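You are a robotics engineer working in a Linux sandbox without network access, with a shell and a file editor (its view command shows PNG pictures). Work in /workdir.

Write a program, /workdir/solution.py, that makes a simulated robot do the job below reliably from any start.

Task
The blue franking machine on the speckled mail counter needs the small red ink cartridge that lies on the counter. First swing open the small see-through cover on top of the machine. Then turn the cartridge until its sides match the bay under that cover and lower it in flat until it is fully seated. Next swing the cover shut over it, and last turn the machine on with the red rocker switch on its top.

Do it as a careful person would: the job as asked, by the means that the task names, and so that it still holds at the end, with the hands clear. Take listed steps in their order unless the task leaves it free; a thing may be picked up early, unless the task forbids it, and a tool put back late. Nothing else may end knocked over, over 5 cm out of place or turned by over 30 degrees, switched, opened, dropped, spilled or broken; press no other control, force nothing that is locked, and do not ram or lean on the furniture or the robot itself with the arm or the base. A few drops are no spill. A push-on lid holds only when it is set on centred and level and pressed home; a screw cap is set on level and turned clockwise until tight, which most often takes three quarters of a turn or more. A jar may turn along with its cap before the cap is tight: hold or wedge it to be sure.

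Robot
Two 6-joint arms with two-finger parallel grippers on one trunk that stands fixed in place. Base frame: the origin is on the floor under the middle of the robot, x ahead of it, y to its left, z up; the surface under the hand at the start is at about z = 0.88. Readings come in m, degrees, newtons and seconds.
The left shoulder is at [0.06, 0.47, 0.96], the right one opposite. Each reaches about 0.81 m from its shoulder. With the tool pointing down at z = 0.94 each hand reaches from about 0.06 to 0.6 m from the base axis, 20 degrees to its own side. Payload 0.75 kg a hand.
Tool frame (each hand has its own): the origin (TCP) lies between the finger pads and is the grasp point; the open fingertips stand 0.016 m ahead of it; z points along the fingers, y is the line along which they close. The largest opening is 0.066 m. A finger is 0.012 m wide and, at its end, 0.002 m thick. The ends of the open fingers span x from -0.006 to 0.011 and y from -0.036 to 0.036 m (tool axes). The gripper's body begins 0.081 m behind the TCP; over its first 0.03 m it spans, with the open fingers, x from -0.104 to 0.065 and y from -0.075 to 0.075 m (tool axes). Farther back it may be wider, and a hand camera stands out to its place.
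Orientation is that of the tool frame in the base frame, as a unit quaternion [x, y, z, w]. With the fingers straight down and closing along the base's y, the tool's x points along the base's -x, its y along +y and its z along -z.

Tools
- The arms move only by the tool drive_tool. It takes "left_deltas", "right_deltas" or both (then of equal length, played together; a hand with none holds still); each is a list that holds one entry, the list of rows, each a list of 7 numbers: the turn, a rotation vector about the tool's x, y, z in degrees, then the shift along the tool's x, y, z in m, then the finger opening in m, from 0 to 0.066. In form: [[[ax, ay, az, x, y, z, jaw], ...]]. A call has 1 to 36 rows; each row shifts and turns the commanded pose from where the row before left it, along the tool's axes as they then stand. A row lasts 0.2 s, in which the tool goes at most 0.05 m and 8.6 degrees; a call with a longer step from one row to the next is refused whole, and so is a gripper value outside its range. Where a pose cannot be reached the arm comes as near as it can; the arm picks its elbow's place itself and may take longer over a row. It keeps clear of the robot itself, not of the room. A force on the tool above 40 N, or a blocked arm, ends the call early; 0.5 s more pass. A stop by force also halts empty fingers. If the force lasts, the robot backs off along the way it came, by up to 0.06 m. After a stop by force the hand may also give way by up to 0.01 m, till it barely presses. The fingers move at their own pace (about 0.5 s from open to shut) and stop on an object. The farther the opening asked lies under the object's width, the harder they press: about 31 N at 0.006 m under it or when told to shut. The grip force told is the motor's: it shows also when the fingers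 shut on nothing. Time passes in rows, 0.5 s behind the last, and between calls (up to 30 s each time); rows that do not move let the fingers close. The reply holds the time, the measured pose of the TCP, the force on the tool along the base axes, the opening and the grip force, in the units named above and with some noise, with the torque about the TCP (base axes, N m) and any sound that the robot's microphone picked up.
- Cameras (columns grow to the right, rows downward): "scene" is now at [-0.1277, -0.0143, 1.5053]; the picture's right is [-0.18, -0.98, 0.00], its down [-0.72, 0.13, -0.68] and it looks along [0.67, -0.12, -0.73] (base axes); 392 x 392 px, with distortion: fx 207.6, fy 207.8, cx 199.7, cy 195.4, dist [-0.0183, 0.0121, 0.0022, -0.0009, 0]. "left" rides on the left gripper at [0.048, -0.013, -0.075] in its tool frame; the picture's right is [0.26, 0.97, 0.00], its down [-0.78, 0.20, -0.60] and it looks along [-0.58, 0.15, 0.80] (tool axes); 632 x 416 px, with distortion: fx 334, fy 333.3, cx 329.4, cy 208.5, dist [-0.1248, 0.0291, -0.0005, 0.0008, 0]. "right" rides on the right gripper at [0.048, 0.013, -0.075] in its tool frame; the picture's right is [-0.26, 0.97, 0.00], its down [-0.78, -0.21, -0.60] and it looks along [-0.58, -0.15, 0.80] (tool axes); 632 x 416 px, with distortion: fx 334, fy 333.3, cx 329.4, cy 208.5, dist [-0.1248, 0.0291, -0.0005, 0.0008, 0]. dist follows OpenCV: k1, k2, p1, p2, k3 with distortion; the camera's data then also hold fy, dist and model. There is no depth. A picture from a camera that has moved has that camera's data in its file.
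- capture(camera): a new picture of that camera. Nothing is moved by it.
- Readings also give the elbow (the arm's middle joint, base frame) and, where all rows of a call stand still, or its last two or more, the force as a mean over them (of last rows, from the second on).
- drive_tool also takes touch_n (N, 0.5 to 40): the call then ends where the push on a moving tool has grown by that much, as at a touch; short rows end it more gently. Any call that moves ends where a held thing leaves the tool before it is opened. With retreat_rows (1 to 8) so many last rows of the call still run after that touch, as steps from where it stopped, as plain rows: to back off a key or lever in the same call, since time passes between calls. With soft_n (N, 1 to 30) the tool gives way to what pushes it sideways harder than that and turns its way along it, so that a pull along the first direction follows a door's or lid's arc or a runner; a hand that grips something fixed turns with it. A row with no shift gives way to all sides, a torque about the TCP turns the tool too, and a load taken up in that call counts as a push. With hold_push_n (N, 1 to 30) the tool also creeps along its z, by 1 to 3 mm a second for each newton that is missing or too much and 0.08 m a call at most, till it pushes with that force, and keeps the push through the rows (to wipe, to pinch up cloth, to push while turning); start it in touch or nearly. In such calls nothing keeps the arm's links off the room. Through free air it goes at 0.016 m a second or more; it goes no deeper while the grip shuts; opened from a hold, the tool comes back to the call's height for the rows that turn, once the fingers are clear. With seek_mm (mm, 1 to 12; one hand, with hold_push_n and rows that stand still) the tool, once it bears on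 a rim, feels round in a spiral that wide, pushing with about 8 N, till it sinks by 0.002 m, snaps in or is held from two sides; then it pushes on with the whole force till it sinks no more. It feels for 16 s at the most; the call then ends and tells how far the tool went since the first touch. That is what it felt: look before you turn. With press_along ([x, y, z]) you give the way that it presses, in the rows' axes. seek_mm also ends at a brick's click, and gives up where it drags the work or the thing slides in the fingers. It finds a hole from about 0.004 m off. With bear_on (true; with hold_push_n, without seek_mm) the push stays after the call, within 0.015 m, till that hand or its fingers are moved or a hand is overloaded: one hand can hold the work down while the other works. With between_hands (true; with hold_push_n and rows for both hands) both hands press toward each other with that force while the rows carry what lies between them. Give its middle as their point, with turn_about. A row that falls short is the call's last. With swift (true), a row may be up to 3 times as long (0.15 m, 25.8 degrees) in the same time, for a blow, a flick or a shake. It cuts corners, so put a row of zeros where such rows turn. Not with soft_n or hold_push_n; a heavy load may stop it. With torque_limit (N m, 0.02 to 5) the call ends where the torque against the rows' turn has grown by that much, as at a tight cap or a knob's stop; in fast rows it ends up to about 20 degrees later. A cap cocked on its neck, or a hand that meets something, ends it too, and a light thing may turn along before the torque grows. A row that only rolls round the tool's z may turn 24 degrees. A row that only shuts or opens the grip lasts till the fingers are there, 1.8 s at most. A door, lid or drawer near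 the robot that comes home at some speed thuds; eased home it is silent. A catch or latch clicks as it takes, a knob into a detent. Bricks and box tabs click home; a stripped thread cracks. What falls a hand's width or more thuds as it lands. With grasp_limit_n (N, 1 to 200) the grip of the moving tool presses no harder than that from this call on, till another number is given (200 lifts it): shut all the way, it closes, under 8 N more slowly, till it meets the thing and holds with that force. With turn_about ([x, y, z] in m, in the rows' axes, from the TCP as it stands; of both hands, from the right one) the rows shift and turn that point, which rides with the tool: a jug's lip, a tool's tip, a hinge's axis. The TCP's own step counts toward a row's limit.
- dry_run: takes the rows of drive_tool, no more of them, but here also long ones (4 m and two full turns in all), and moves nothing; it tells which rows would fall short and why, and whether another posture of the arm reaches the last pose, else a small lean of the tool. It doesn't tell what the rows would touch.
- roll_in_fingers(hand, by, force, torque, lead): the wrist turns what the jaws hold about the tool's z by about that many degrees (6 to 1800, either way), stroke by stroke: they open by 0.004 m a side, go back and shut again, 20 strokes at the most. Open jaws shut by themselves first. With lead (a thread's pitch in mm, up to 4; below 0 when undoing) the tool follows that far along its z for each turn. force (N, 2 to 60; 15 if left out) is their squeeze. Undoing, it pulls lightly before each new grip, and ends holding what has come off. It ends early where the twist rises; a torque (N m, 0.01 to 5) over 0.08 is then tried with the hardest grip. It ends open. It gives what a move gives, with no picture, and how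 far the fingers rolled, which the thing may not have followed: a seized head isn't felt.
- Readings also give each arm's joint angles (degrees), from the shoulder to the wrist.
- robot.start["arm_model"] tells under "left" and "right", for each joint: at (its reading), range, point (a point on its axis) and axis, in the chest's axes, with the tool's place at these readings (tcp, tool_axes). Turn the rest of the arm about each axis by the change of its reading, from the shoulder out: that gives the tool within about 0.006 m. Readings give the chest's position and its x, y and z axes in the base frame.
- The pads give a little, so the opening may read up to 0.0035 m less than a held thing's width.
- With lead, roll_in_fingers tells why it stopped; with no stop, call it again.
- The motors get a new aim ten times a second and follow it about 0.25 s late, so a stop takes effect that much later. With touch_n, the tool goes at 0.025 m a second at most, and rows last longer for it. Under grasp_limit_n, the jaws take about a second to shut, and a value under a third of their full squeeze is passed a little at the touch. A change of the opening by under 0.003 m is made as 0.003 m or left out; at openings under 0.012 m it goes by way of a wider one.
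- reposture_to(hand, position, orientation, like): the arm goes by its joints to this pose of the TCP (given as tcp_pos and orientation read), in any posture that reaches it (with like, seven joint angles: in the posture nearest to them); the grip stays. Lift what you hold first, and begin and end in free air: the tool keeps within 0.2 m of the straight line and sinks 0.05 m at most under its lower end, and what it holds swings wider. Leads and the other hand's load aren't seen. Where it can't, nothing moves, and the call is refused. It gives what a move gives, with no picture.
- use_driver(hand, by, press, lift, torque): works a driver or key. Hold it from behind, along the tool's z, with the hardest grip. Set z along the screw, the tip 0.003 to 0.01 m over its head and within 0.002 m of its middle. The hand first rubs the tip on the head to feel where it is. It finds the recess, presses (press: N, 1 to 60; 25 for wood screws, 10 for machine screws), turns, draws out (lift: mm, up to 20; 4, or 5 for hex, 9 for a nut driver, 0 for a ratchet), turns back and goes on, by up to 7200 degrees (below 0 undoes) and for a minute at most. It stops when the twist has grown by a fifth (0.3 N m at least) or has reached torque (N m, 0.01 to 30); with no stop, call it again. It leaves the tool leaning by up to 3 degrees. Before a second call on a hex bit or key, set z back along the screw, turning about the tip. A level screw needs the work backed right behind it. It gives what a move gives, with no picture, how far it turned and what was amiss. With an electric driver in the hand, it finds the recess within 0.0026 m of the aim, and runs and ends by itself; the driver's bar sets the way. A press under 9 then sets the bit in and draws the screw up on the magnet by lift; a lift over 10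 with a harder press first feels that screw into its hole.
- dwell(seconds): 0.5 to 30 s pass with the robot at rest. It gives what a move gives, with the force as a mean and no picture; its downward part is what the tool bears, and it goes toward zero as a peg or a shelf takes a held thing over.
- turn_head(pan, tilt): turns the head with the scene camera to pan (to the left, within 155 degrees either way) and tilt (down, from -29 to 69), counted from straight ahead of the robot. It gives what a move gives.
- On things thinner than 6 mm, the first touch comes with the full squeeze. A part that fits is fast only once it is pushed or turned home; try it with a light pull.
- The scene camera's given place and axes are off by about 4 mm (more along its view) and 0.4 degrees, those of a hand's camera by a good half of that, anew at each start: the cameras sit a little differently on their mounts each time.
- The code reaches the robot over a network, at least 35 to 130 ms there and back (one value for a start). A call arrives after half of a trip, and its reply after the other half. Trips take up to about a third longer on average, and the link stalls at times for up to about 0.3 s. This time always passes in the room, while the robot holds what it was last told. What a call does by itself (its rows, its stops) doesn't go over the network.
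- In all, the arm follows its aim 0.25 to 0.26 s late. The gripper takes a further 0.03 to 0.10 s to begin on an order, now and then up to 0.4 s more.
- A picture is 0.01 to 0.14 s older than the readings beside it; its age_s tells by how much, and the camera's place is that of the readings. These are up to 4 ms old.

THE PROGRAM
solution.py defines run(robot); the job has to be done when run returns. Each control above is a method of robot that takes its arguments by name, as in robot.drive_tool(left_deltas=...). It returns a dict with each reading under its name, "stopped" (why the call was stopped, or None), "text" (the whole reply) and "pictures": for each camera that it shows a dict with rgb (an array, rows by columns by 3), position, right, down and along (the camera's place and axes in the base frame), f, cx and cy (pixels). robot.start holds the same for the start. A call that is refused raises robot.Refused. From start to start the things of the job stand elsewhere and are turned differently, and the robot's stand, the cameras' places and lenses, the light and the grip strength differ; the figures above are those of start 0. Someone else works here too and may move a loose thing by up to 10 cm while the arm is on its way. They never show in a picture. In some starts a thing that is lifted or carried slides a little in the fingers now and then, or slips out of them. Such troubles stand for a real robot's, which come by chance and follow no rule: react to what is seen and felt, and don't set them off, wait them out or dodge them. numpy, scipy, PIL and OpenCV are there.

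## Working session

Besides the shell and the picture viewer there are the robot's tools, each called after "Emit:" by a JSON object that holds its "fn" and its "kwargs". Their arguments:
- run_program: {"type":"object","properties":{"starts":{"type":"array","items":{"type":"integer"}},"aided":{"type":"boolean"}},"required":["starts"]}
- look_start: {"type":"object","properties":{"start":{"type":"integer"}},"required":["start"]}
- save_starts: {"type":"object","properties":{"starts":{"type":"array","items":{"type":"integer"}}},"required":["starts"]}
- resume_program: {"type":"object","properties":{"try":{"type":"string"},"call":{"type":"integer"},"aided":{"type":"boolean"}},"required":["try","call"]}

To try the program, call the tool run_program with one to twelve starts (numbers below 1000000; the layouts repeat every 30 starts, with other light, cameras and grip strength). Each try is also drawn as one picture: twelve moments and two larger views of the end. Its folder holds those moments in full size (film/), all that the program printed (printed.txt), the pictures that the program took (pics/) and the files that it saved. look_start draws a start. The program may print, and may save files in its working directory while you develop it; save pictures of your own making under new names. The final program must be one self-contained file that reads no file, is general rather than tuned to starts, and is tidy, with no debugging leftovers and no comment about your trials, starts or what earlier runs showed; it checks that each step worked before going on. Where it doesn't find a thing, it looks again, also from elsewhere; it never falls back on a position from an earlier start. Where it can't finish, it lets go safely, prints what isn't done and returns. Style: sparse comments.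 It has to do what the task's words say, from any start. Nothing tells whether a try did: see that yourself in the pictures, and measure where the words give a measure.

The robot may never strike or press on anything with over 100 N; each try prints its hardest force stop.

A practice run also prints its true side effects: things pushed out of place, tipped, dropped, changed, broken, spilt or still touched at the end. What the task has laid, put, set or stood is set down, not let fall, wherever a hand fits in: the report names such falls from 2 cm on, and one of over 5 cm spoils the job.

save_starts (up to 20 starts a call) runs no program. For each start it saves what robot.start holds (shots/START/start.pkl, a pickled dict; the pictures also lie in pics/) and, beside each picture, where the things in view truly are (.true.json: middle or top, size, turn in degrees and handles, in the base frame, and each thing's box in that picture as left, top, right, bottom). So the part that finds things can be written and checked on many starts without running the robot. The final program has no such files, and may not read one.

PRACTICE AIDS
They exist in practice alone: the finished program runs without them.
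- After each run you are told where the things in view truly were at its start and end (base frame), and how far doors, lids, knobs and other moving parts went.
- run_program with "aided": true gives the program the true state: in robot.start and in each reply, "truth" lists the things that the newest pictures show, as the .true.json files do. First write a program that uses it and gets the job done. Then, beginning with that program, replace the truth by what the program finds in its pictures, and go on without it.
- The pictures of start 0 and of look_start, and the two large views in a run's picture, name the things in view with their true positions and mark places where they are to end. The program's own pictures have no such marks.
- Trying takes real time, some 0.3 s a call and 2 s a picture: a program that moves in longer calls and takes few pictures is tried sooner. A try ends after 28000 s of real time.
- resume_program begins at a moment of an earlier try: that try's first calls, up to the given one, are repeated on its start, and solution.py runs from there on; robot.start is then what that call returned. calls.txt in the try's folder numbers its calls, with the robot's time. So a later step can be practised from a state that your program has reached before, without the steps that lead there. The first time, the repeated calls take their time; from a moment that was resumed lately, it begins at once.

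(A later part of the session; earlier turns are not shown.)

```bash
cd /workdir; ls; ls src dev runs; cat src/a_geometry.py src/b_things.py
```

```text
dev
pics
runs
shots
solution.py
src
start0
dev:
arm0.py
base0.py
exp1.py
exp2.py
exp3.py
fake.py
list.py
log.py
m.png
sheet.py
t1.py
t2.py
t3.py
t4.py
vis0.py
vis1.py

runs:
002_start1
004_start0
005_start0

src:
a_geometry.py
b_things.py
c_vision.py
d_arm.py
"""Loads the ink cartridge into the franking machine and switches the machine on.

Poses are 4 x 4 matrices (or stacks of them), lengths metres, angles degrees.
The machine's frame sits on the middle of the bay's floor, x away from the robot, z up.
"""
import itertools

import cv2
import numpy as np
from scipy import ndimage
from scipy.spatial.transform import Rotation

X, Y, Z = 0, 1, 2


class Trouble(Exception):
    """A step could not be done."""


# ---------------------------------------------------------------- geometry

def shift(x, y=None, z=None):
    p = np.asarray(x, float) if y is None else np.stack(np.broadcast_arrays(x, y, z), -1)
    pose = np.tile(np.eye(4), p.shape[:-1] + (1, 1))
    pose[..., :3, 3] = p
    return pose


def spin(axis, degrees):
    angle = np.radians(degrees)
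    i, j = (axis + 1) % 3, (axis + 2) % 3
    pose = np.tile(np.eye(4), np.shape(angle) + (1, 1))
    pose[..., i, i] = pose[..., j, j] = np.cos(angle)
    pose[..., j, i] = np.sin(angle)
    pose[..., i, j] = -np.sin(angle)
    return pose


def placed(position, rotation):
    pose = shift(position)
    pose[..., :3, :3] = rotation.as_matrix()
    return pose


def twist(motion):
    """Pose from a rotation vector and a shift."""
    return placed(motion[..., 3:], Rotation.from_rotvec(motion[..., :3], degrees=True))


def untwist(pose):
    return np.concatenate([Rotation.from_matrix(pose[..., :3, :3]).as_rotvec(degrees=True), pose[..., :3, 3]], -1)


inv = np.linalg.inv


def between(start, end):
    return untwist(inv(start) @ end)


def apply(pose, points):
    return np.asarray(points, float) @ np.swapaxes(pose[..., :3, :3], -1, -2) + pose[..., None, :3, 3]


def unit(vectors):
    return vectors / np.linalg.norm(vectors, axis=-1, keepdims=True)


def grid(*axes):
    return np.stack(np.meshgrid(*axes, indexing='ij'), -1).reshape(-1, len(axes)).astype(float)


def leaning(pitch, heading=0.0):
    """Tool leaning forward from straight down, its camera on the upper side."""
    return spin(Z, heading) @ spin(Y, 180 - np.asarray(pitch, float)) @ spin(Z, 180)


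# ---------------------------------------------------------------- the robot and the things

SIDE = {'right': 1, 'left': -1}
UPPER_ARM, FOREARM, HAND, ELBOW_CRANK = 0.3059, 0.3, 0.1997, 11.31
JOINT_LOW = np.array([-175, -104, 2, -175, -105, -175.0])
JOINT_HIGH = np.array([175, 70, 178, 175, 126, 175.0])
OPEN = 0.066
TIP = shift(0.004, 0, 0.016)
# (x, z) outlines of the fingertips as the hand camera sees them: the nearer, the farther
FINGER_OUTLINES = (((0.0168, -0.0061), (0.0085, 0.0174), (-0.0023, 0.0178), (-0.0046, -0.009)),
                   ((0.0177, -0.0125), (0.0092, 0.0153), (-0.0011, 0.0153), (-0.0063, -0.0094)))

COUNTER_Z = 0.88
BAY_FLOOR_Z = COUNTER_Z + 0.139
RIM = 0.036
HINGE = np.array([0.0265, 0, 0.039])
COVER_LENGTH, COVER_WIDTH = 0.061, 0.066
ROCKER = np.array([0.015, 0.13, -0.003])
CARTRIDGE = np.array([0.04, 0.048, 0.033])
SLOPE = spin(Y, -22.5)
# bright rectangles on the machine: pose, half length, half width
KEYPAD = [(shift(0.0125 + 0.019 * row, 0.078 + 0.02 * column, 0.001), 0.0076, 0.0076)
          for row, column in [*itertools.product((1, 0, -1), repeat=2), (-2, 0)]]
FRONT_KEYS = [(shift(-0.1124, y, -0.024) @ SLOPE, 0.01, 0.019) for y in (0.1, 0.055, 0.01, -0.04)]
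DISPLAY = (shift(-0.074, 0.055, -0.0117) @ SLOPE, 0.0122, 0.0627)


def shoulder(side):
    return np.array([0.06, -0.47 * side, 0.96])


def links(side, q):
    """Frames of the elbow, the wrist and the tool."""
    q = np.moveaxis(q, -1, 0)
    elbow = (shift(shoulder(side)) @ spin(Z, side * q[0]) @ spin(Y, q[1] + ELBOW_CRANK)
             @ shift(0, 0, UPPER_ARM) @ spin(Y, q[2] - ELBOW_CRANK))
    wrist = elbow @ shift(0, 0, FOREARM) @ spin(Z, side * q[3])
    return elbow, wrist, wrist @ spin(Y, q[4]) @ spin(Z, side * q[5]) @ shift(0, 0, HAND)


def forward(side, q):
    return links(side, q)[2]


def inverse(side, pose):
    """Joint angles with the wrist bent downward; NaN where the pose is out of reach."""
    x, y, z = np.moveaxis(pose[..., :3, 3] - HAND * pose[..., :3, Z] - shoulder(side), -1, 0)
    span = np.sqrt(x * x + y * y + z * z)
    waist, tilt = np.degrees(np.arctan2(y, x)), np.degrees(np.arctan2(np.hypot(x, y), z))
    with np.errstate(invalid='ignore'):
        upper = tilt - np.degrees(np.arccos((UPPER_ARM ** 2 + span ** 2 - FOREARM ** 2) / (2 * UPPER_ARM * span)))
        lower = tilt + np.degrees(np.arccos((FOREARM ** 2 + span ** 2 - UPPER_ARM ** 2) / (2 * FOREARM * span)))
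    rest = spin(Y, -lower) @ spin(Z, -waist) @ pose
    return np.stack([side * waist, upper - ELBOW_CRANK, lower - upper + ELBOW_CRANK,
                     side * np.degrees(np.arctan2(rest[..., 1, 2], rest[..., 0, 2])),
                     np.degrees(np.arccos(np.clip(rest[..., 2, 2], -1, 1))),
                     side * np.degrees(np.arctan2(rest[..., 2, 1], -rest[..., 2, 0]))], -1)


def camera_mount(side):
    return shift(0.0477, 0.0126 * side, -0.0752) @ spin(Z, -165.16 * side) @ spin(Y, 36.62) @ spin(Z, -90)
```

```bash
cd /workdir; cat src/c_vision.py
```

```text
# ---------------------------------------------------------------- seeing

class View:
    """One picture with its camera."""

    def __init__(self, picture):
        self.rgb = cv2.GaussianBlur(np.asarray(picture['rgb'], np.float32), (0, 0), 0.7)
        axes = np.array([picture['right'], picture['down'], picture['along']], float).T
        self.pose = placed(picture['position'], Rotation.from_matrix(axes))
        self.focal = np.array([picture['f'], picture.get('fy', picture['f'])])
        self.centre = np.array([picture['cx'], picture['cy']])
        self.dist = np.array(picture.get('dist', np.zeros(5)), float)
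        self.white = np.percentile(self.rgb[::3, ::3].min(2), 97)
        pale = self.rgb[::3, ::3][self.rgb[::3, ::3].min(2) > 0.6 * self.white]
        balanced = self.rgb * (pale.mean() / np.median(pale, 0) / self.white)
        self.red, self.green, self.blue = np.moveaxis(balanced.astype(np.float32), -1, 0).copy()

    def pixels(self, points):
        """Where points, given in the camera's axes, lie in the picture."""
        depth = np.maximum(points[..., Z], 1e-3)
        x, y = points[..., X] / depth, points[..., Y] / depth
        k1, k2, p1, p2, k3 = self.dist
        r = x * x + y * y
        radial = 1 + r * (k1 + r * (k2 + r * k3))
        return np.stack([x * radial + 2 * p1 * x * y + p2 * (r + 2 * x * x),
                         y * radial + 2 * p2 * x * y + p1 * (r + 2 * y * y)], -1) * self.focal + self.centre

    def read(self, image, points):
        return sample(image, self.pixels(points))

    def at_height(self, camera, pixel, height):
        matrix = np.array([[self.focal[0], 0, self.centre[0]], [0, self.focal[1], self.centre[1]], [0, 0, 1]])
        flat = cv2.undistortPoints(np.array([[pixel]], float), matrix, self.dist).ravel()
        ray = camera[:3, :3] @ [*flat, 1]
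        return camera[:3, 3] + ray * (height - camera[Z, 3]) / min(ray[Z], -1e-3)


def sample(image, pixels):
    """Interpolated values, NaN outside the picture."""
    return ndimage.map_coordinates(image, [pixels[..., 1], pixels[..., 0]], order=1, cval=np.nan)


def blobs(mask, least):
    """Centres and areas of a mask's patches, the largest first."""
    _, _, stats, centres = cv2.connectedComponentsWithStats(mask.astype(np.uint8))
    areas = stats[1:, cv2.CC_STAT_AREA]
    return [(centres[i + 1], areas[i]) for i in np.argsort(-areas) if areas[i] >= least]


def edge(start, end, outward, count, margin=0.15):
    """Rows of point, outward direction and direction along, for points on a straight edge."""
    start, end = np.asarray(start, float), np.asarray(end, float)
    points = start + (end - start) * np.linspace(margin, 1 - margin, count)[:, None]
    return np.stack(np.broadcast_arrays(points, outward, unit(end - start)), 1)


def rectangle(pose, length, width, spacing=0.004):
    corners = apply(pose, [(length, width, 0), (-length, width, 0), (-length, -width, 0), (length, -width, 0)])
    sides = []
    for start, end in zip(corners, np.roll(corners, -1, 0)):
        size = np.linalg.norm(end - start)
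        outward = np.cross(unit(end - start), pose[:3, Z])
        sides.append(edge(start, end, outward, int(np.clip(size / spacing, 2, 10)), min(0.003 / size, 0.3)))
    return np.vstack(sides)


def edge_pixels(view, pose, edges):
    """Places of edge points in the picture, and the outward normals there."""
    here, outside, onward = (view.pixels(apply(pose, edges[:, 0] + 1e-4 * step)) for step in (0, edges[:, 1], edges[:, 2]))
    normal = unit((onward - here)[:, ::-1] * [1, -1] + 1e-12)
    return here, normal * np.sign(np.sum(normal * (outside - here), 1) + 1e-12)[:, None]


def find_edges(view, pose, image, edges, least, width, reach):
    """Steepest fall of the image outward across each edge point, within reach pixels."""
    here, normal = edge_pixels(view, pose, edges)
    steps = np.arange(-reach - 1.5, reach + 1.6, 0.5)
    across = here[:, None] + normal[:, None] * steps[:, None]
    along = (normal[:, ::-1] * [1, -1])[:, None]
    profile = np.mean([sample(image, across + k * along) for k in np.arange(-width, width + 0.1, 1.5)], 0)
    fall = np.nan_to_num(profile[:, :-4] - profile[:, 4:])
    best = np.argmax(fall[:, 1:-1] * (1 - 0.3 * (steps[3:-3] / reach) ** 2), 1) + 1
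    before, peak, after = (fall[np.arange(len(best)), best + k] for k in (-1, 0, 1))
    offset = steps[best + 2] + 0.25 * np.clip((after - before) / np.maximum(2 * peak - before - after, 1e-9), -2, 2)
    return here + normal * offset[:, None], normal, (peak > least) & np.isfinite(profile).all(1)


class Fit:
    """Pose of a thing in the camera's axes, fitted to its edges and held to a prior.

    outline(pose) lists the visible edges as (image, edges, least fall, half width, pixel error).
    """

    def __init__(self, view, outline, pose, prior, spread, reaches):
        information = inv(spread)
        motion = between(prior, pose)
        probes = np.vstack([np.zeros(6), np.diag([1e-2] * 3 + [1e-5] * 3)])
        for reach in reaches:
            parts = outline(prior @ twist(motion))
            found = [find_edges(view, prior @ twist(motion), *part[:4], reach) for part in parts]
            target, normal, seen = (np.concatenate(column) for column in zip(*found))
            points = np.vstack([part[1][:, 0] for part in parts])
            error = np.concatenate([np.broadcast_to(part[4], len(part[1])) for part in parts])
            for _ in range(4):
                misses = np.sum((view.pixels(apply(prior @ twist(motion + probes), points)) - target) * normal, -1)
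                slope = (misses[1:] - misses[0]) / probes.sum(1)[1:, None]
                weight = seen / error ** 2 / (1 + (misses[0] / (0.3 * reach * error)) ** 2)
                self.spread = inv(information + (slope * weight) @ slope.T)
                motion = motion - self.spread @ (information @ motion + (slope * weight) @ misses[0])
        self.pose = prior @ twist(motion)
        self.matches = int(np.sum(seen & (np.abs(misses[0]) < 1.2 * error)))
        self.share = self.matches / len(points)
        self.surprise = motion @ information @ motion


def find_machine(view):
    """The machine's pose from the scene camera, or None."""
    total = view.red + view.green + view.blue + 0.15
    blue = np.clip((view.blue - view.red) / total / 0.15, 0, 1)
    pale = np.clip(view.green, 0, 0.8) * (1 - blue)
    warm = np.clip((view.red - view.blue) / total / 0.2, 0, 1)
    body = np.vstack([grid([-0.042, 0.062], np.linspace(-0.055, 0.155, 8), [-0.005]),
                      grid([-0.02, 0.01, 0.04], [-0.055, 0.155], [-0.005]),
                      grid([-0.134], np.linspace(-0.055, 0.12, 8), [-0.05])])
    keys = np.vstack([apply(pose, grid([0], np.linspace(-0.6, 0.6, 1 + int(width / 0.008)) * width, [0]))
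                      for pose, _, width in FRONT_KEYS[:3] + [DISPLAY]] + [[key[0][:3, 3] for key in KEYPAD]])
    accents = np.vstack([apply(FRONT_KEYS[3][0], grid([0], [-0.01, 0, 0.01], [0])), ROCKER + [0, 0, 0.005]])

    def score(poses):
        seen = inv(view.pose) @ poses
        return sum(np.nan_to_num(view.read(image, apply(seen, points))).mean(-1)
                   for image, points in ((blue, body), (pale, keys), (warm, accents))) / 3

    best, best_score = None, 0.55
    patches = cv2.morphologyEx((blue > 0.8).astype(np.uint8), cv2.MORPH_CLOSE, np.ones((5, 5)))
    for centre, _ in blobs(patches, 100)[:6]:
        middle = view.at_height(view.pose, centre, BAY_FLOOR_Z - 0.03)
        pose = shift(middle[X] + 0.04, middle[Y] - 0.04, BAY_FLOOR_Z)
        for step, turn in ((0.008, 5), (0.002, 1.2), (0.0007, 0.4)):
            tries = grid(np.arange(-6, 7) * step, np.arange(-6, 7) * step, np.arange(-4, 5) * turn)
            poses = pose @ shift(tries[:, 0], tries[:, 1], 0) @ spin(Z, tries[:, 2])
            scores = score(poses)
            pose = poses[np.argmax(scores)]
        if scores.max() > best_score:
            best, best_score = pose, scores.max()
    return best


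KEY_EDGES = np.vstack([rectangle(*key) for key in KEYPAD + FRONT_KEYS])
DISPLAY_EDGES = rectangle(*DISPLAY)


def fit_machine(view, prior, spread, search):
    """The machine in a hand camera, looked for up to search degrees from the prior."""
    def outline(pose):
        sight = unit(inv(pose)[:3, 3] - KEY_EDGES[:, 0])
        flank_shows = np.sum(sight * KEY_EDGES[:, 1], 1) > 0.1
        return [(view.red, KEY_EDGES, 0.07, 1.5, np.where(flank_shows, 2.5, 0.8)), (view.red, DISPLAY_EDGES, 0.07, 1.5, 0.8)]

    image = np.log(cv2.GaussianBlur(view.red, (0, 0), 1.0) + 0.12)
    edges = np.vstack([KEY_EDGES, DISPLAY_EDGES])[::3]
    angles = np.arange(-search, search + 0.1, 0.75)
    turns = twist(grid(angles, angles, [0], [0], [0], [0]))
    starts = []
    for roll, depth in itertools.product(np.arange(-(search // 4), search // 4 + 1) * 3.5, (-0.012, 0, 0.012)):
        poses = turns @ shift(0, 0, depth) @ spin(Z, roll) @ prior
        inside, outside = (view.read(image, apply(poses, edges[:, 0] + k * edges[:, 1])) for k in (-0.002, 0.002))
        scores = np.nan_to_num(np.clip(inside - outside, -0.6, 0.6)).sum(1)
        starts.append((scores.max(), poses[np.argmax(scores)]))
    starts.sort(key=lambda start: -start[0])
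    fits = [Fit(view, outline, pose, prior, spread, (7, 5, 3, 2, 2)) for _, pose in starts[:4]]
    return max(fits, key=lambda fit: fit.matches - 0.3 * fit.surprise)


def fit_fingers(view, side):
    """The hand camera's true mount from the open fingertips, or None."""
    edges = []
    for sign, corners in zip((side, -side), FINGER_OUTLINES):
        corners = np.insert(corners, 1, sign * OPEN / 2, 1)
        edges += [edge(a, b, np.cross([0, 1, 0], unit(b - a)), 10) for a, b in zip(corners, corners[1:])]
    edges = np.vstack(edges)
    prior = inv(camera_mount(side))
    dark = -np.log(view.red + view.green + view.blue + 0.4)
    normal = edge_pixels(view, prior, edges)[1]
    poses = prior @ shift(grid(*[np.arange(-0.007, 0.0071, 0.001)] * 3))
    places = view.pixels(apply(poses, edges[:, 0]))
    contrast = np.clip(sample(dark, places - 3 * normal) - sample(dark, places + 3 * normal), -0.4, 0.4)
    fit = Fit(view, lambda _: [(-view.green, edges, 0.03, 3, 1.0)], poses[np.argmax(contrast.sum(1))],
              prior, np.diag([1e-4] * 3 + [0.003 ** 2] * 3), (4, 3, 2))
    return inv(fit.pose) if fit.share > 0.75 else None
```

```bash
cd /workdir; cat src/d_arm.py dev/log.py dev/exp3.py; cat dev/fake.py
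```

```text
# ---------------------------------------------------------------- moving

def slopes(function, at, steps):
    """Jacobian of a pose-valued function, as twists in the pose's own axes."""
    return (between(function(at), function(at + np.diag(steps))) / np.asarray(steps)[:, None]).T


def strain(q):
    """Cost of a run of postures: infinite beyond the limits, rising near full stretch."""
    room = np.minimum(q - JOINT_LOW, JOINT_HIGH - q).min(-1)
    bend = q[..., 2] - ELBOW_CRANK
    fine = (room > 6) & (bend > 12) & (q[..., 4] > 14)
    cost = np.maximum(30 - bend, 0) / 8 + np.maximum(25 - q[..., 4], 0) / 10 + np.maximum(14 - room, 0) / 8
    jumps = np.abs(np.diff(q, axis=-2, prepend=q[..., :1, :])).max(-1) > 90
    return np.where(fine & ~jumps, cost, np.inf).max(-1)


class Arm:
    """One arm, steered by its true pose: the readings plus errors that the hand camera has shown."""

    def __init__(self, robot, name):
        self.robot, self.name, self.side = robot, name, SIDE[name]
        self.mount, self.mount_known = camera_mount(self.side), False
        self.error = np.zeros(9)
        self.doubt = np.diag([1.5, 0.7, 0.7, 3, 3, 3, 0.01, 0.01, 0.01]) ** 2
        # how far each joint rests from its command after turning forward, and backward
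        self.lag = np.array([[-0.2, 0.15, -0.15, -0.3, -0.2, -0.4], [0.2, 2.25, 0.85, 0.3, 0.4, 0.4]])
        self.jaw = OPEN
        self.command = None
        self.take(robot.start)
        self.home = self.q.copy()
        self.calibrate(View(robot.start['pictures'][name]))

    def take(self, reply):
        joints = np.delete(np.array(reply[f'{self.name}_joint angles'], float), 2)
        read = placed(reply[f'{self.name}_tcp_pos'], Rotation.from_quat(reply[f'{self.name}_orientation']))
        scale = np.array([0.15] * 3 + [0.0002] * 3)
        slope = slopes(lambda q: forward(self.side, q), joints, [0.01] * 6) / scale[:, None]
        miss = between(forward(self.side, joints), read) / scale
        self.q = joints + np.linalg.solve(slope.T @ slope + np.eye(6) / 0.1 ** 2, slope.T @ miss)
        self.width = reply[f'{self.name}_width']
        self.reply = reply

    def calibrate(self, view):
        if not self.mount_known and self.width > OPEN - 0.001:
            mount = fit_fingers(view, self.side)
            if mount is not None:
                self.mount, self.mount_known = mount, True

    def pose(self, q=None, error=None):
        error = self.error if error is None else error
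        return shift(error[..., 6:]) @ forward(self.side, (self.q if q is None else q) + error[..., :6])

    def joints_for(self, poses):
        return inverse(self.side, shift(-self.error[6:]) @ poses) - self.error[:6]

    def capture(self):
        view = View(self.robot.capture(camera=self.name)['pictures'][self.name])
        self.calibrate(view)
        return view

    def expect(self, thing, slack=np.zeros(6)):
        """Where the hand camera should see a thing, how surely, and how that bears on the arm's errors."""
        def seen(error):
            return inv(self.pose(error=error) @ self.mount) @ thing
        slope = slopes(seen, self.error, [0.01] * 6 + [1e-5] * 3)
        spread = slope @ self.doubt @ slope.T + np.diag(np.square(slack) + np.square([0.2] * 3 + [0.0005] * 3))
        return seen(self.error), spread, self.doubt @ slope.T @ inv(spread)

    def learn(self, fit, thing, slack=np.zeros(6)):
        """Corrects the arm's errors by a fit of a thing whose pose is known up to slack."""
        _, spread, gain = self.expect(thing, slack)
        for _ in range(4):
            self.error = self.error + gain @ between(inv(self.pose() @ self.mount) @ thing, fit.pose)
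        self.doubt = self.doubt - gain @ (spread - fit.spread) @ gain.T

    def anchor(self):
        """Makes the commanded pose known, by commanding the place where the arm rests."""
        q = self.q - self.lag.mean(0)
        pose = forward(self.side, q)
        self.take(self.robot.reposture_to(hand=self.name, position=pose[:3, 3].tolist(),
                                          orientation=Rotation.from_matrix(pose[:3, :3]).as_quat().tolist(),
                                          like=np.insert(q, 2, 0).tolist()))
        self.command = q

    def send(self, commands):
        """Plays one row for each commanded posture; False if the robot stopped on the way."""
        poses = forward(self.side, np.vstack([self.command, commands]))
        rows = [[*map(float, row), self.jaw] for row in between(poses[:-1], poses[1:])]
        for first in range(0, len(rows), 36):
            self.take(self.robot.drive_tool(**{f'{self.name}_deltas': [rows[first:first + 36]]}))
            if self.reply['stopped']:
                self.command = None
                return False
        self.command = commands[-1]
        return True

    def grip(self, opening):
        if self.command is None:
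            self.anchor()
        self.jaw = float(opening)
        self.send(np.tile(self.command, (3, 1)))

    def follow(self, postures, step=0.02, free=True):
        """Runs through postures, leading each joint by its friction. In free air the friction is learnt too."""
        if self.command is None:
            self.anchor()
        if not np.isfinite(postures).all():
            raise Trouble(f'a place is out of the {self.name} arm\'s reach')
        start = self.q
        path = self.paced(np.vstack([start, postures]), step)
        lag = start - self.command
        commands = []
        for turn, q in zip(np.diff(np.vstack([start, path]), axis=0), path):
            wanted = lag - 8 * turn
            lag = np.clip(wanted, *self.lag)
            commands.append(q - lag)
        done = self.send(self.paced(np.vstack([self.command, commands]), 0.04, each=True))
        travel = np.abs(self.q - start)
        noise = np.minimum(travel / 40, 1) * [0.4, 0.4, 0.4, 1.2, 1.2, 1.2] + 0.03
        self.doubt = self.doubt + np.diag([*noise, *[0.0002] * 3]) ** 2
        if done and free:
            change = np.where(wanted != lag, self.q - self.command - lag, 0)
            side = np.array([wanted < lag, wanted > lag])
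            self.lag = self.lag + np.clip(change, -0.7, 0.7) * np.where(side, 0.8, 0.5 * (travel > 3))
            self.lag[1] = np.maximum(self.lag[1], self.lag[0] + 0.1)
        return done

    def paced(self, corners, step, each=False):
        """Postures along a polyline, one a row, slowing toward its end; with each, no corner is skipped."""
        fine = np.linspace(corners[:-1], corners[1:], 9, axis=1)
        poses = forward(self.side, fine)
        moves = between(poses[:, :-1].reshape(-1, 4, 4), poses[:, 1:].reshape(-1, 4, 4))
        rows = np.maximum(np.linalg.norm(moves[:, 3:], axis=1) / step, np.linalg.norm(moves[:, :3], axis=1) / min(7, 350 * step))
        if each:
            counts = np.ceil(8 * rows.reshape(-1, 8).max(1) + 1e-9).astype(int)
            return np.vstack([np.linspace(a, b, n + 1)[1:] for a, b, n in zip(corners, corners[1:], counts)])
        along = np.r_[0, np.cumsum(rows + 1e-9)]
        marks = np.linspace(0, along[-1], int(along[-1]) + 2)
        if len(marks) > 2:
            marks = np.r_[marks[:-1], marks[-2] + (marks[-1] - marks[-2]) * np.array([0.55, 0.85, 1])]
        track = np.vstack([corners[0], fine[:, 1:].reshape(-1, 6)])
        return np.stack([np.interp(marks[1:], along, joint) for joint in track.T], 1)

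    def trace(self, poses, step=0.008, free=True):
        """Moves the tool in straight lines through poses."""
        poses = np.concatenate([[self.pose()], np.reshape(poses, (-1, 4, 4))])
        line = [a @ twist(np.linspace(0, 1, 5)[1:, None] * between(a, b)) for a, b in zip(poses, poses[1:])]
        return self.follow(self.joints_for(np.concatenate(line)), step, free)

    def miss(self, pose):
        """Distance and angle by which the tool is off a pose."""
        off = between(self.pose(), pose)
        return np.linalg.norm(off[3:]), np.linalg.norm(off[:3])

    def settle(self, pose, within=0.001):
        for _ in range(5):
            distance, angle = self.miss(pose)
            if distance < within and angle < 800 * within:
                return True
            self.trace(pose)
        return False


import pickle, time
np.set_printoptions(precision=1, suppress=True, linewidth=200)
LOG = []
class Spy:
    def __init__(self, robot):
        self.r = robot; self.start = robot.start; self.Refused = robot.Refused; self.n = 0
    def __getattr__(self, name):
        def call(**kw):
            out = getattr(self.r, name)(**kw); self.n += 1
            if out.get('stopped'): print('   !! stopped', self.n, name, out['stopped'])
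            for line in out['text'].split('\n'):
                if name != 'capture' and not any(line.startswith(k) for k in ('time', 'left', 'right', 'chest', 'head')): print('   ..', self.n, line[:200])
            self.out = out
            return out
        return call
def truth_of(out, key):
    return next((t for t in out.get('truth', []) if key in t['name']), {})
def run(robot):
    robot = Spy(robot)
    M = find_machine(View(robot.start['pictures']['scene']))
    arm = Arm(robot, 'right' if M[Y, 3] < 0 else 'left')
    def look(tag, search=3):
        v = arm.capture()
        prior, S, _ = arm.expect(M)
        fit = fit_machine(v, prior, S, search)
        before = arm.pose(); arm.learn(fit, M)
        print(robot.n, tag, 'matches', fit.matches, 'surprise %.1f' % fit.surprise, 'corr', (arm.pose() - before)[:3, 3] * 1e3, between(before, arm.pose())[:3], 'cover', truth_of(robot.out, 'cover').get('now'), 'sw', truth_of(robot.out, 'switch').get('now'))
        LOG.append(dict(tag=tag, pic=robot.out['pictures'][arm.name], fit=fit.pose, truth=robot.out.get('truth'), mount=arm.mount))
    def rep(tag, T):
        print(robot.n, tag, 'miss', (arm.pose() - T)[:3, 3] * 1e3, between(T, arm.pose())[:3], 'F', arm.reply[arm.name + '_wrist_force'])
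    head = 8 * arm.side
    view = M @ shift(-0.085, 0.02, 0.095) @ leaning(62, head)
    q = arm.joints_for(view)
    up = np.array([0, -10, 0, 0, 0, 0])
    arm.follow([arm.q + up, q + up, q], 0.04); rep('view', view)
    look('first', 9)
    print(arm.error[:6], arm.error[6:] * 1e3)
    arm.settle(view); rep('view', view); look('second')
    corner = inv(shift(0.009, 0, 0.016))
    at = lambda x, z, pitch=70: M @ shift(x, 0, z) @ leaning(pitch, head) @ corner
    arm.grip(0)
    T = at(-0.05, 0.027); arm.trace(T, 0.015); rep('pre', T); arm.settle(T); rep('pre', T); look('pre')
    arm.settle(T); rep('pre', T)
    T = at(-0.029, 0.027); arm.trace(T, 0.005, False); rep('under', T); look('under')
    def arc(a, r): return at(HINGE[0] - r * np.cos(np.radians(a)), HINGE[2] + r * np.sin(np.radians(a)))
    for a0, a1 in ((-10, 0), (0, 10), (10, 30), (30, 60)):
        Ts = [arc(a, 0.055 - a * 0.0001) for a in np.linspace(a0, a1, 4)[1:]]
        arm.trace(Ts, 0.005, False); rep(f'arc{a1}', Ts[-1]); look(f'arc{a1}')
    T = arc(45, 0.048); arm.trace(T, 0.005, False); rep('back', T); look('back')
    for a0, a1 in ((45, 85), (85, 103)):
        Ts = [arc(a, 0.055 - a * 0.0001) for a in np.linspace(a0, a1, 4)[1:]]
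        arm.trace(Ts, 0.005, False); rep(f'arc{a1}', Ts[-1]); look(f'arc{a1}')
    arm.trace(view, 0.015); arm.grip(OPEN); look('open')
    for p, pitch, h in (((-0.05, 0.0, 0.075), 45, 0), ((-0.07, 0.06, 0.1), 65, -12), ((-0.06, -0.05, 0.1), 65, 14), ((-0.1, 0.0, 0.09), 80, 8)):
        T = M @ shift(*p) @ leaning(pitch, h * arm.side); arm.trace(T, 0.015); rep('v', T); look('open')
    arm.trace(view, 0.015); arm.grip(0)
    low = inv(shift(-0.003, 0, 0.008))
    def arc2(a, r, pitch=60): return M @ shift(HINGE[0] - r * np.cos(np.radians(a)), 0, HINGE[2] + r * np.sin(np.radians(a))) @ leaning(pitch, head) @ low
    arm.trace([arc2(60, 0.08), arc2(100, 0.075)], 0.015); T = arc2(100, 0.075); arm.settle(T); rep('over', T); look('over')
    T = arc2(100, 0.059); arm.trace(T, 0.004, False); rep('on', T); look('on')
    for a0, a1 in ((100, 85), (85, 65), (65, 40), (40, 15), (15, 0), (0, -6)):
        Ts = [arc2(a, 0.059) for a in np.linspace(a0, a1, 4)[1:]]
        arm.trace(Ts, 0.005, False); rep(f'arc{a1}', Ts[-1]); look(f'shut{a1}')
    arm.trace(view, 0.015); arm.grip(OPEN); look('shut')
    pickle.dump(LOG, open('log.pkl', 'wb'))
import pickle, sys
src=open('/workdir/solution.py').read(); exec(src)
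class Fake:
    class Refused(Exception): pass
    def __init__(s,n):
        s.start=pickle.load(open(f'/workdir/shots/{n}/start.pkl','rb')); s.T={h:placed(s.start[h+'_tcp_pos'],Rotation.from_quat(s.start[h+'_orientation'])) for h in SIDE}; s.w={h:.066 for h in SIDE}
    def rep(s):
        r=dict(stopped=None,text='time',pictures=s.start['pictures'])
        for h in SIDE:
            q=inverse(SIDE[h],s.T[h])+[0,1.2,.35,0,.1,0]; T=forward(SIDE[h],q); assert np.isfinite(q).all()
            r[h+'_joint angles']=np.insert(q,2,0); r[h+'_tcp_pos']=T[:3,3]; r[h+'_orientation']=Rotation.from_matrix(T[:3,:3]).as_quat(); r[h+'_width']=s.w[h]; r[h+'_wrist_force']=[0,0,0]
        return r
    def reposture_to(s,hand,position,orientation,like): s.T[hand]=placed(position,Rotation.from_quat(orientation)); return s.rep()
    def capture(s,camera): return s.rep()
    def drive_tool(s,**kw):
        for h in SIDE:
            for row in kw.get(h+'_deltas',[[]])[0]:
                assert np.linalg.norm(row[:3])<8.6 and np.linalg.norm(row[3:6])<.05,row
                s.T[h]=s.T[h]@twist(np.array(row[:6])); s.w[h]=row[6]
        return s.rep()
Arm.learn=lambda *a,**k:None
run(Fake(int(sys.argv[1])))
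```

Emit:
{"fn": "run_program", "kwargs": {"starts": [1], "aided": true}}

```text
start 1: the program ran to its end; ended at 84 s after 74 calls; force stops 0; side effects: none; picture: runs/006_start1/film.png
truly, at the start (base frame, m): franker ink cover middle [0.552, -0.18, 1.058], turned to -0.0 degrees (shut 0.0, open 100.0); franker ink cartridge middle [0.263, 0.035, 0.896], turned -41.0 degrees; franker ink bay top [0.555, -0.18, 1.019], turned -90.0 degrees; tax notice middle [0.4, -0.45, 0.88], its own corners [[0.257, -0.347, 0.881], [0.265, -0.563, 0.881], [0.543, -0.553, 0.88], [0.536, -0.337, 0.88]], 100% lying open; franking machine refill key middle [0.444, -0.22, 0.991], slid to -0.0 (shut 0.0, open 0.002); franking machine priority key middle [0.444, -0.17, 0.991], slid to -0.0 (shut 0.0, open 0.002); outgoing post tray middle [0.38, -0.76, 0.905], turned -90.0 degrees; annual accounts middle [0.53, -0.76, 0.998], turned -90.0 degrees; franking machine large key middle [0.444, -0.125, 0.991], slid to -0.0 (shut 0.0, open 0.002); audit report middle [0.572, -0.76, 0.998], turned -90.0 degrees; franking machine letter key middle [0.444, -0.08, 0.991], slid to -0.0 (shut 0.0, open 0.002)
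truly, at the end (base frame, m): franker ink cover middle [0.553, -0.18, 1.06], turned to 3.9 degrees (shut 0.0, open 100.0); franker ink cartridge middle [0.263, 0.035, 0.896], turned -41.0 degrees; franking machine power switch middle [0.571, -0.05, 1.018], turned to -12.0 degrees (shut -12.0, open 12.0); franking machine zero key middle [0.531, -0.102, 1.017], slid to -0.0 (shut 0.0, open 0.002); franking machine nine key middle [0.55, -0.122, 1.017], slid to -0.0 (shut 0.0, open 0.002); franking machine priority key middle [0.445, -0.171, 0.991], slid to -0.0 (shut 0.0, open 0.002); franking machine eight key middle [0.55, -0.102, 1.017], slid to -0.0 (shut 0.0, open 0.002); franking machine large key middle [0.445, -0.126, 0.991], slid to -0.0 (shut 0.0, open 0.002); franking machine six key middle [0.569, -0.122, 1.017], slid to -0.0 (shut 0.0, open 0.002); franking machine refill key middle [0.446, -0.221, 0.991], slid to -0.0 (shut 0.0, open 0.002); franking machine seven key middle [0.55, -0.082, 1.017], slid to -0.0 (shut 0.0, open 0.002); franking machine five key middle [0.569, -0.102, 1.017], slid to -0.0 (shut 0.0, open 0.002); franking machine three key middle [0.588, -0.122, 1.017], slid to -0.0 (shut 0.0, open 0.002); franking machine four key middle [0.569, -0.082, 1.017], slid to -0.0 (shut 0.0, open 0.002); franking machine letter key middle [0.445, -0.081, 0.991], slid to -0.0 (shut 0.0, open 0.002); franking machine two key middle [0.588, -0.102, 1.017], slid to -0.0 (shut 0.0, open 0.002)
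truly, parts that move: franker ink cover turns from 0 (shut) to 100 (open) degrees: -0 at the start, -0 to 100 on the way, 3.9 at the end; franking machine refill key slides from 0 (shut) to 2 (open) mm: -0 at the start, -0 to -0 on the way, -0 at the end; franking machine priority key slides from 0 (shut) to 2 (open) mm: -0 at the start, -0 to -0 on the way, -0 at the end; franking machine large key slides from 0 (shut) to 2 (open) mm: -0 at the start, -0 to -0 on the way, -0 at the end; franking machine letter key slides from 0 (shut) to 2 (open) mm: -0 at the start, -0 to -0 on the way, -0 at the end; second mail drawer slides from 0 (shut) to 390 (open) mm: 0 at the start, 0 to 0 on the way, 0 at the end; franking machine power switch turns from -12 (shut) to 12 (open) degrees: -12 at the start, -12 to -12 on the way, -12 at the end; franking machine zero key slides from 0 (shut) to 2 (open) mm: -0 at the start, -0 to -0 on the way, -0 at the end
[-0.2 -0.3 -0.2] F [13.8, 10.1, 0.7]
34 back matches 56 surprise 1.0 corr [-0.6 -0.4  0.6] [-0.   0.1  0. ] cover 59.3 sw -12.0
35 arc85 miss [-1.   1.2 -4.2] [-0.3 -0.3  0.1] F [-14.2, -10.3, -3.8]
36 arc85 matches 4 surprise 1.9 corr [ 0.5 -0.4  1.3] [-0.   0.2  0.2] cover 85.6 sw None
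37 arc103 miss [-3.2  4.4 -0.4] [ 0.2 -0.  -0. ] F [-19.6, -10.8, -2.0]
38 arc103 matches 4 surprise 1.7 corr [-0.8  0.3 -0.6] [ 0.1 -0.1 -0.1] cover 100.0 sw None
41 open matches 253 surprise 1.1 corr [0.5 0.3 0.4] [-0.2 -0.   0. ] cover 100.0 sw -12.0
42 v miss [-1.3  0.7 -0.6] [ 0.1 -0.3 -0.1] F [-12.9, -12.0, -8.3]
43 open matches 229 surprise 0.7 corr [ 0.1 -0.4 -0.3] [0.  0.3 0.1] cover 100.0 sw -12.0
44 v miss [ 2.4  0.3 -1. ] [-0.2  0.5  0.4] F [-9.1, -17.3, -5.8]
45 open matches 220 surprise 1.1 corr [ 0.4 -0.1  0.3] [-0.1 -0.3 -0. ] cover 100.0 sw -12.0
46 v miss [-0.4 -0.5 -0.1] [-0.5 -0.  -0. ] F [11.6, 10.9, 2.5]
47 open matches 159 surprise 0.6 corr [-0.5  0.4 -0.3] [-0.1  0.  -0.5] cover 100.0 sw -12.0
48 v miss [-1.4  0.4  1.3] [ 0.4 -0.1  0.2] F [3.2, 1.3, 6.5]
49 open matches 246 surprise 0.8 corr [ 0.2  0.8 -0.3] [ 0.1 -0.3  0.1] cover 100.0 sw None
56 over miss [ 0.1  0.3 -0.8] [ 0.1 -0.1  0. ] F [9.8, 7.0, 0.3]
57 over matches 7 surprise 4.9 corr [-3.   2.6 -6.2] [ 0.5 -1.2 -1.5] cover 100.0 sw None
58 on miss [ 0.5  1.1 -0.8] [0. 0. 0.] F [17.0, 14.3, 7.5]
59 on matches 7 surprise 0.0 corr [ 0.   0.1 -0.1] [-0. -0. -0.] cover 99.0 sw None
60 arc85 miss [ 0.9  0.7 -0.8] [-0.1  0.1  0. ] F [16.8, 11.8, 4.4]
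61 shut85 matches 8 surprise 0.3 corr [-0.2  0.1  1. ] [ 0.1  0.  -0.2] cover 85.2 sw None
62 arc65 miss [-0.3  0.1  0.2] [-0.1  0.1  0.4] F [12.1, 9.4, 3.3]
63 shut65 matches 6 surprise 0.4 corr [-0.1  0.1 -1.4] [ 0.  -0.2  0.1] cover 65.0 sw None
64 arc40 miss [-0.3  0.1  0. ] [-0.2  0.2  0.2] F [13.4, 13.5, 3.5]
65 shut40 matches 29 surprise 22.7 corr [-2.6  4.  -0.7] [ 0.7  0.  -0.7] cover 41.8 sw -12.0
66 arc15 miss [-1.7  2.3  5.6] [0.3 0.5 0.4] F [6.7, 10.4, 5.2]
67 shut15 matches 46 surprise 5.6 corr [-2.   0.5  1. ] [0.2 0.2 0.3] cover 23.3 sw -12.0
68 arc0 miss [-1.2  2.3  2.9] [0.  0.5 0. ] F [2.5, 4.4, 8.0]
69 shut0 matches 57 surprise 4.1 corr [-1.  -0.6  0.4] [0.  0.  0.9] cover 3.5 sw -12.0
70 arc-6 miss [ 1.9 -0.7  8.9] [ 0.   1.3 -0.1] F [4.2, 5.5, 11.7]
71 shut-6 matches 62 surprise 5.3 corr [-1.6 -1.   0.6] [0.1 0.1 0.5] cover 3.1 sw -12.0
74 shut matches 263 surprise 184.6 corr [ 9.8 -4.7  6.2] [-1.3  1.7  0.9] cover 3.9 sw -12.0
```

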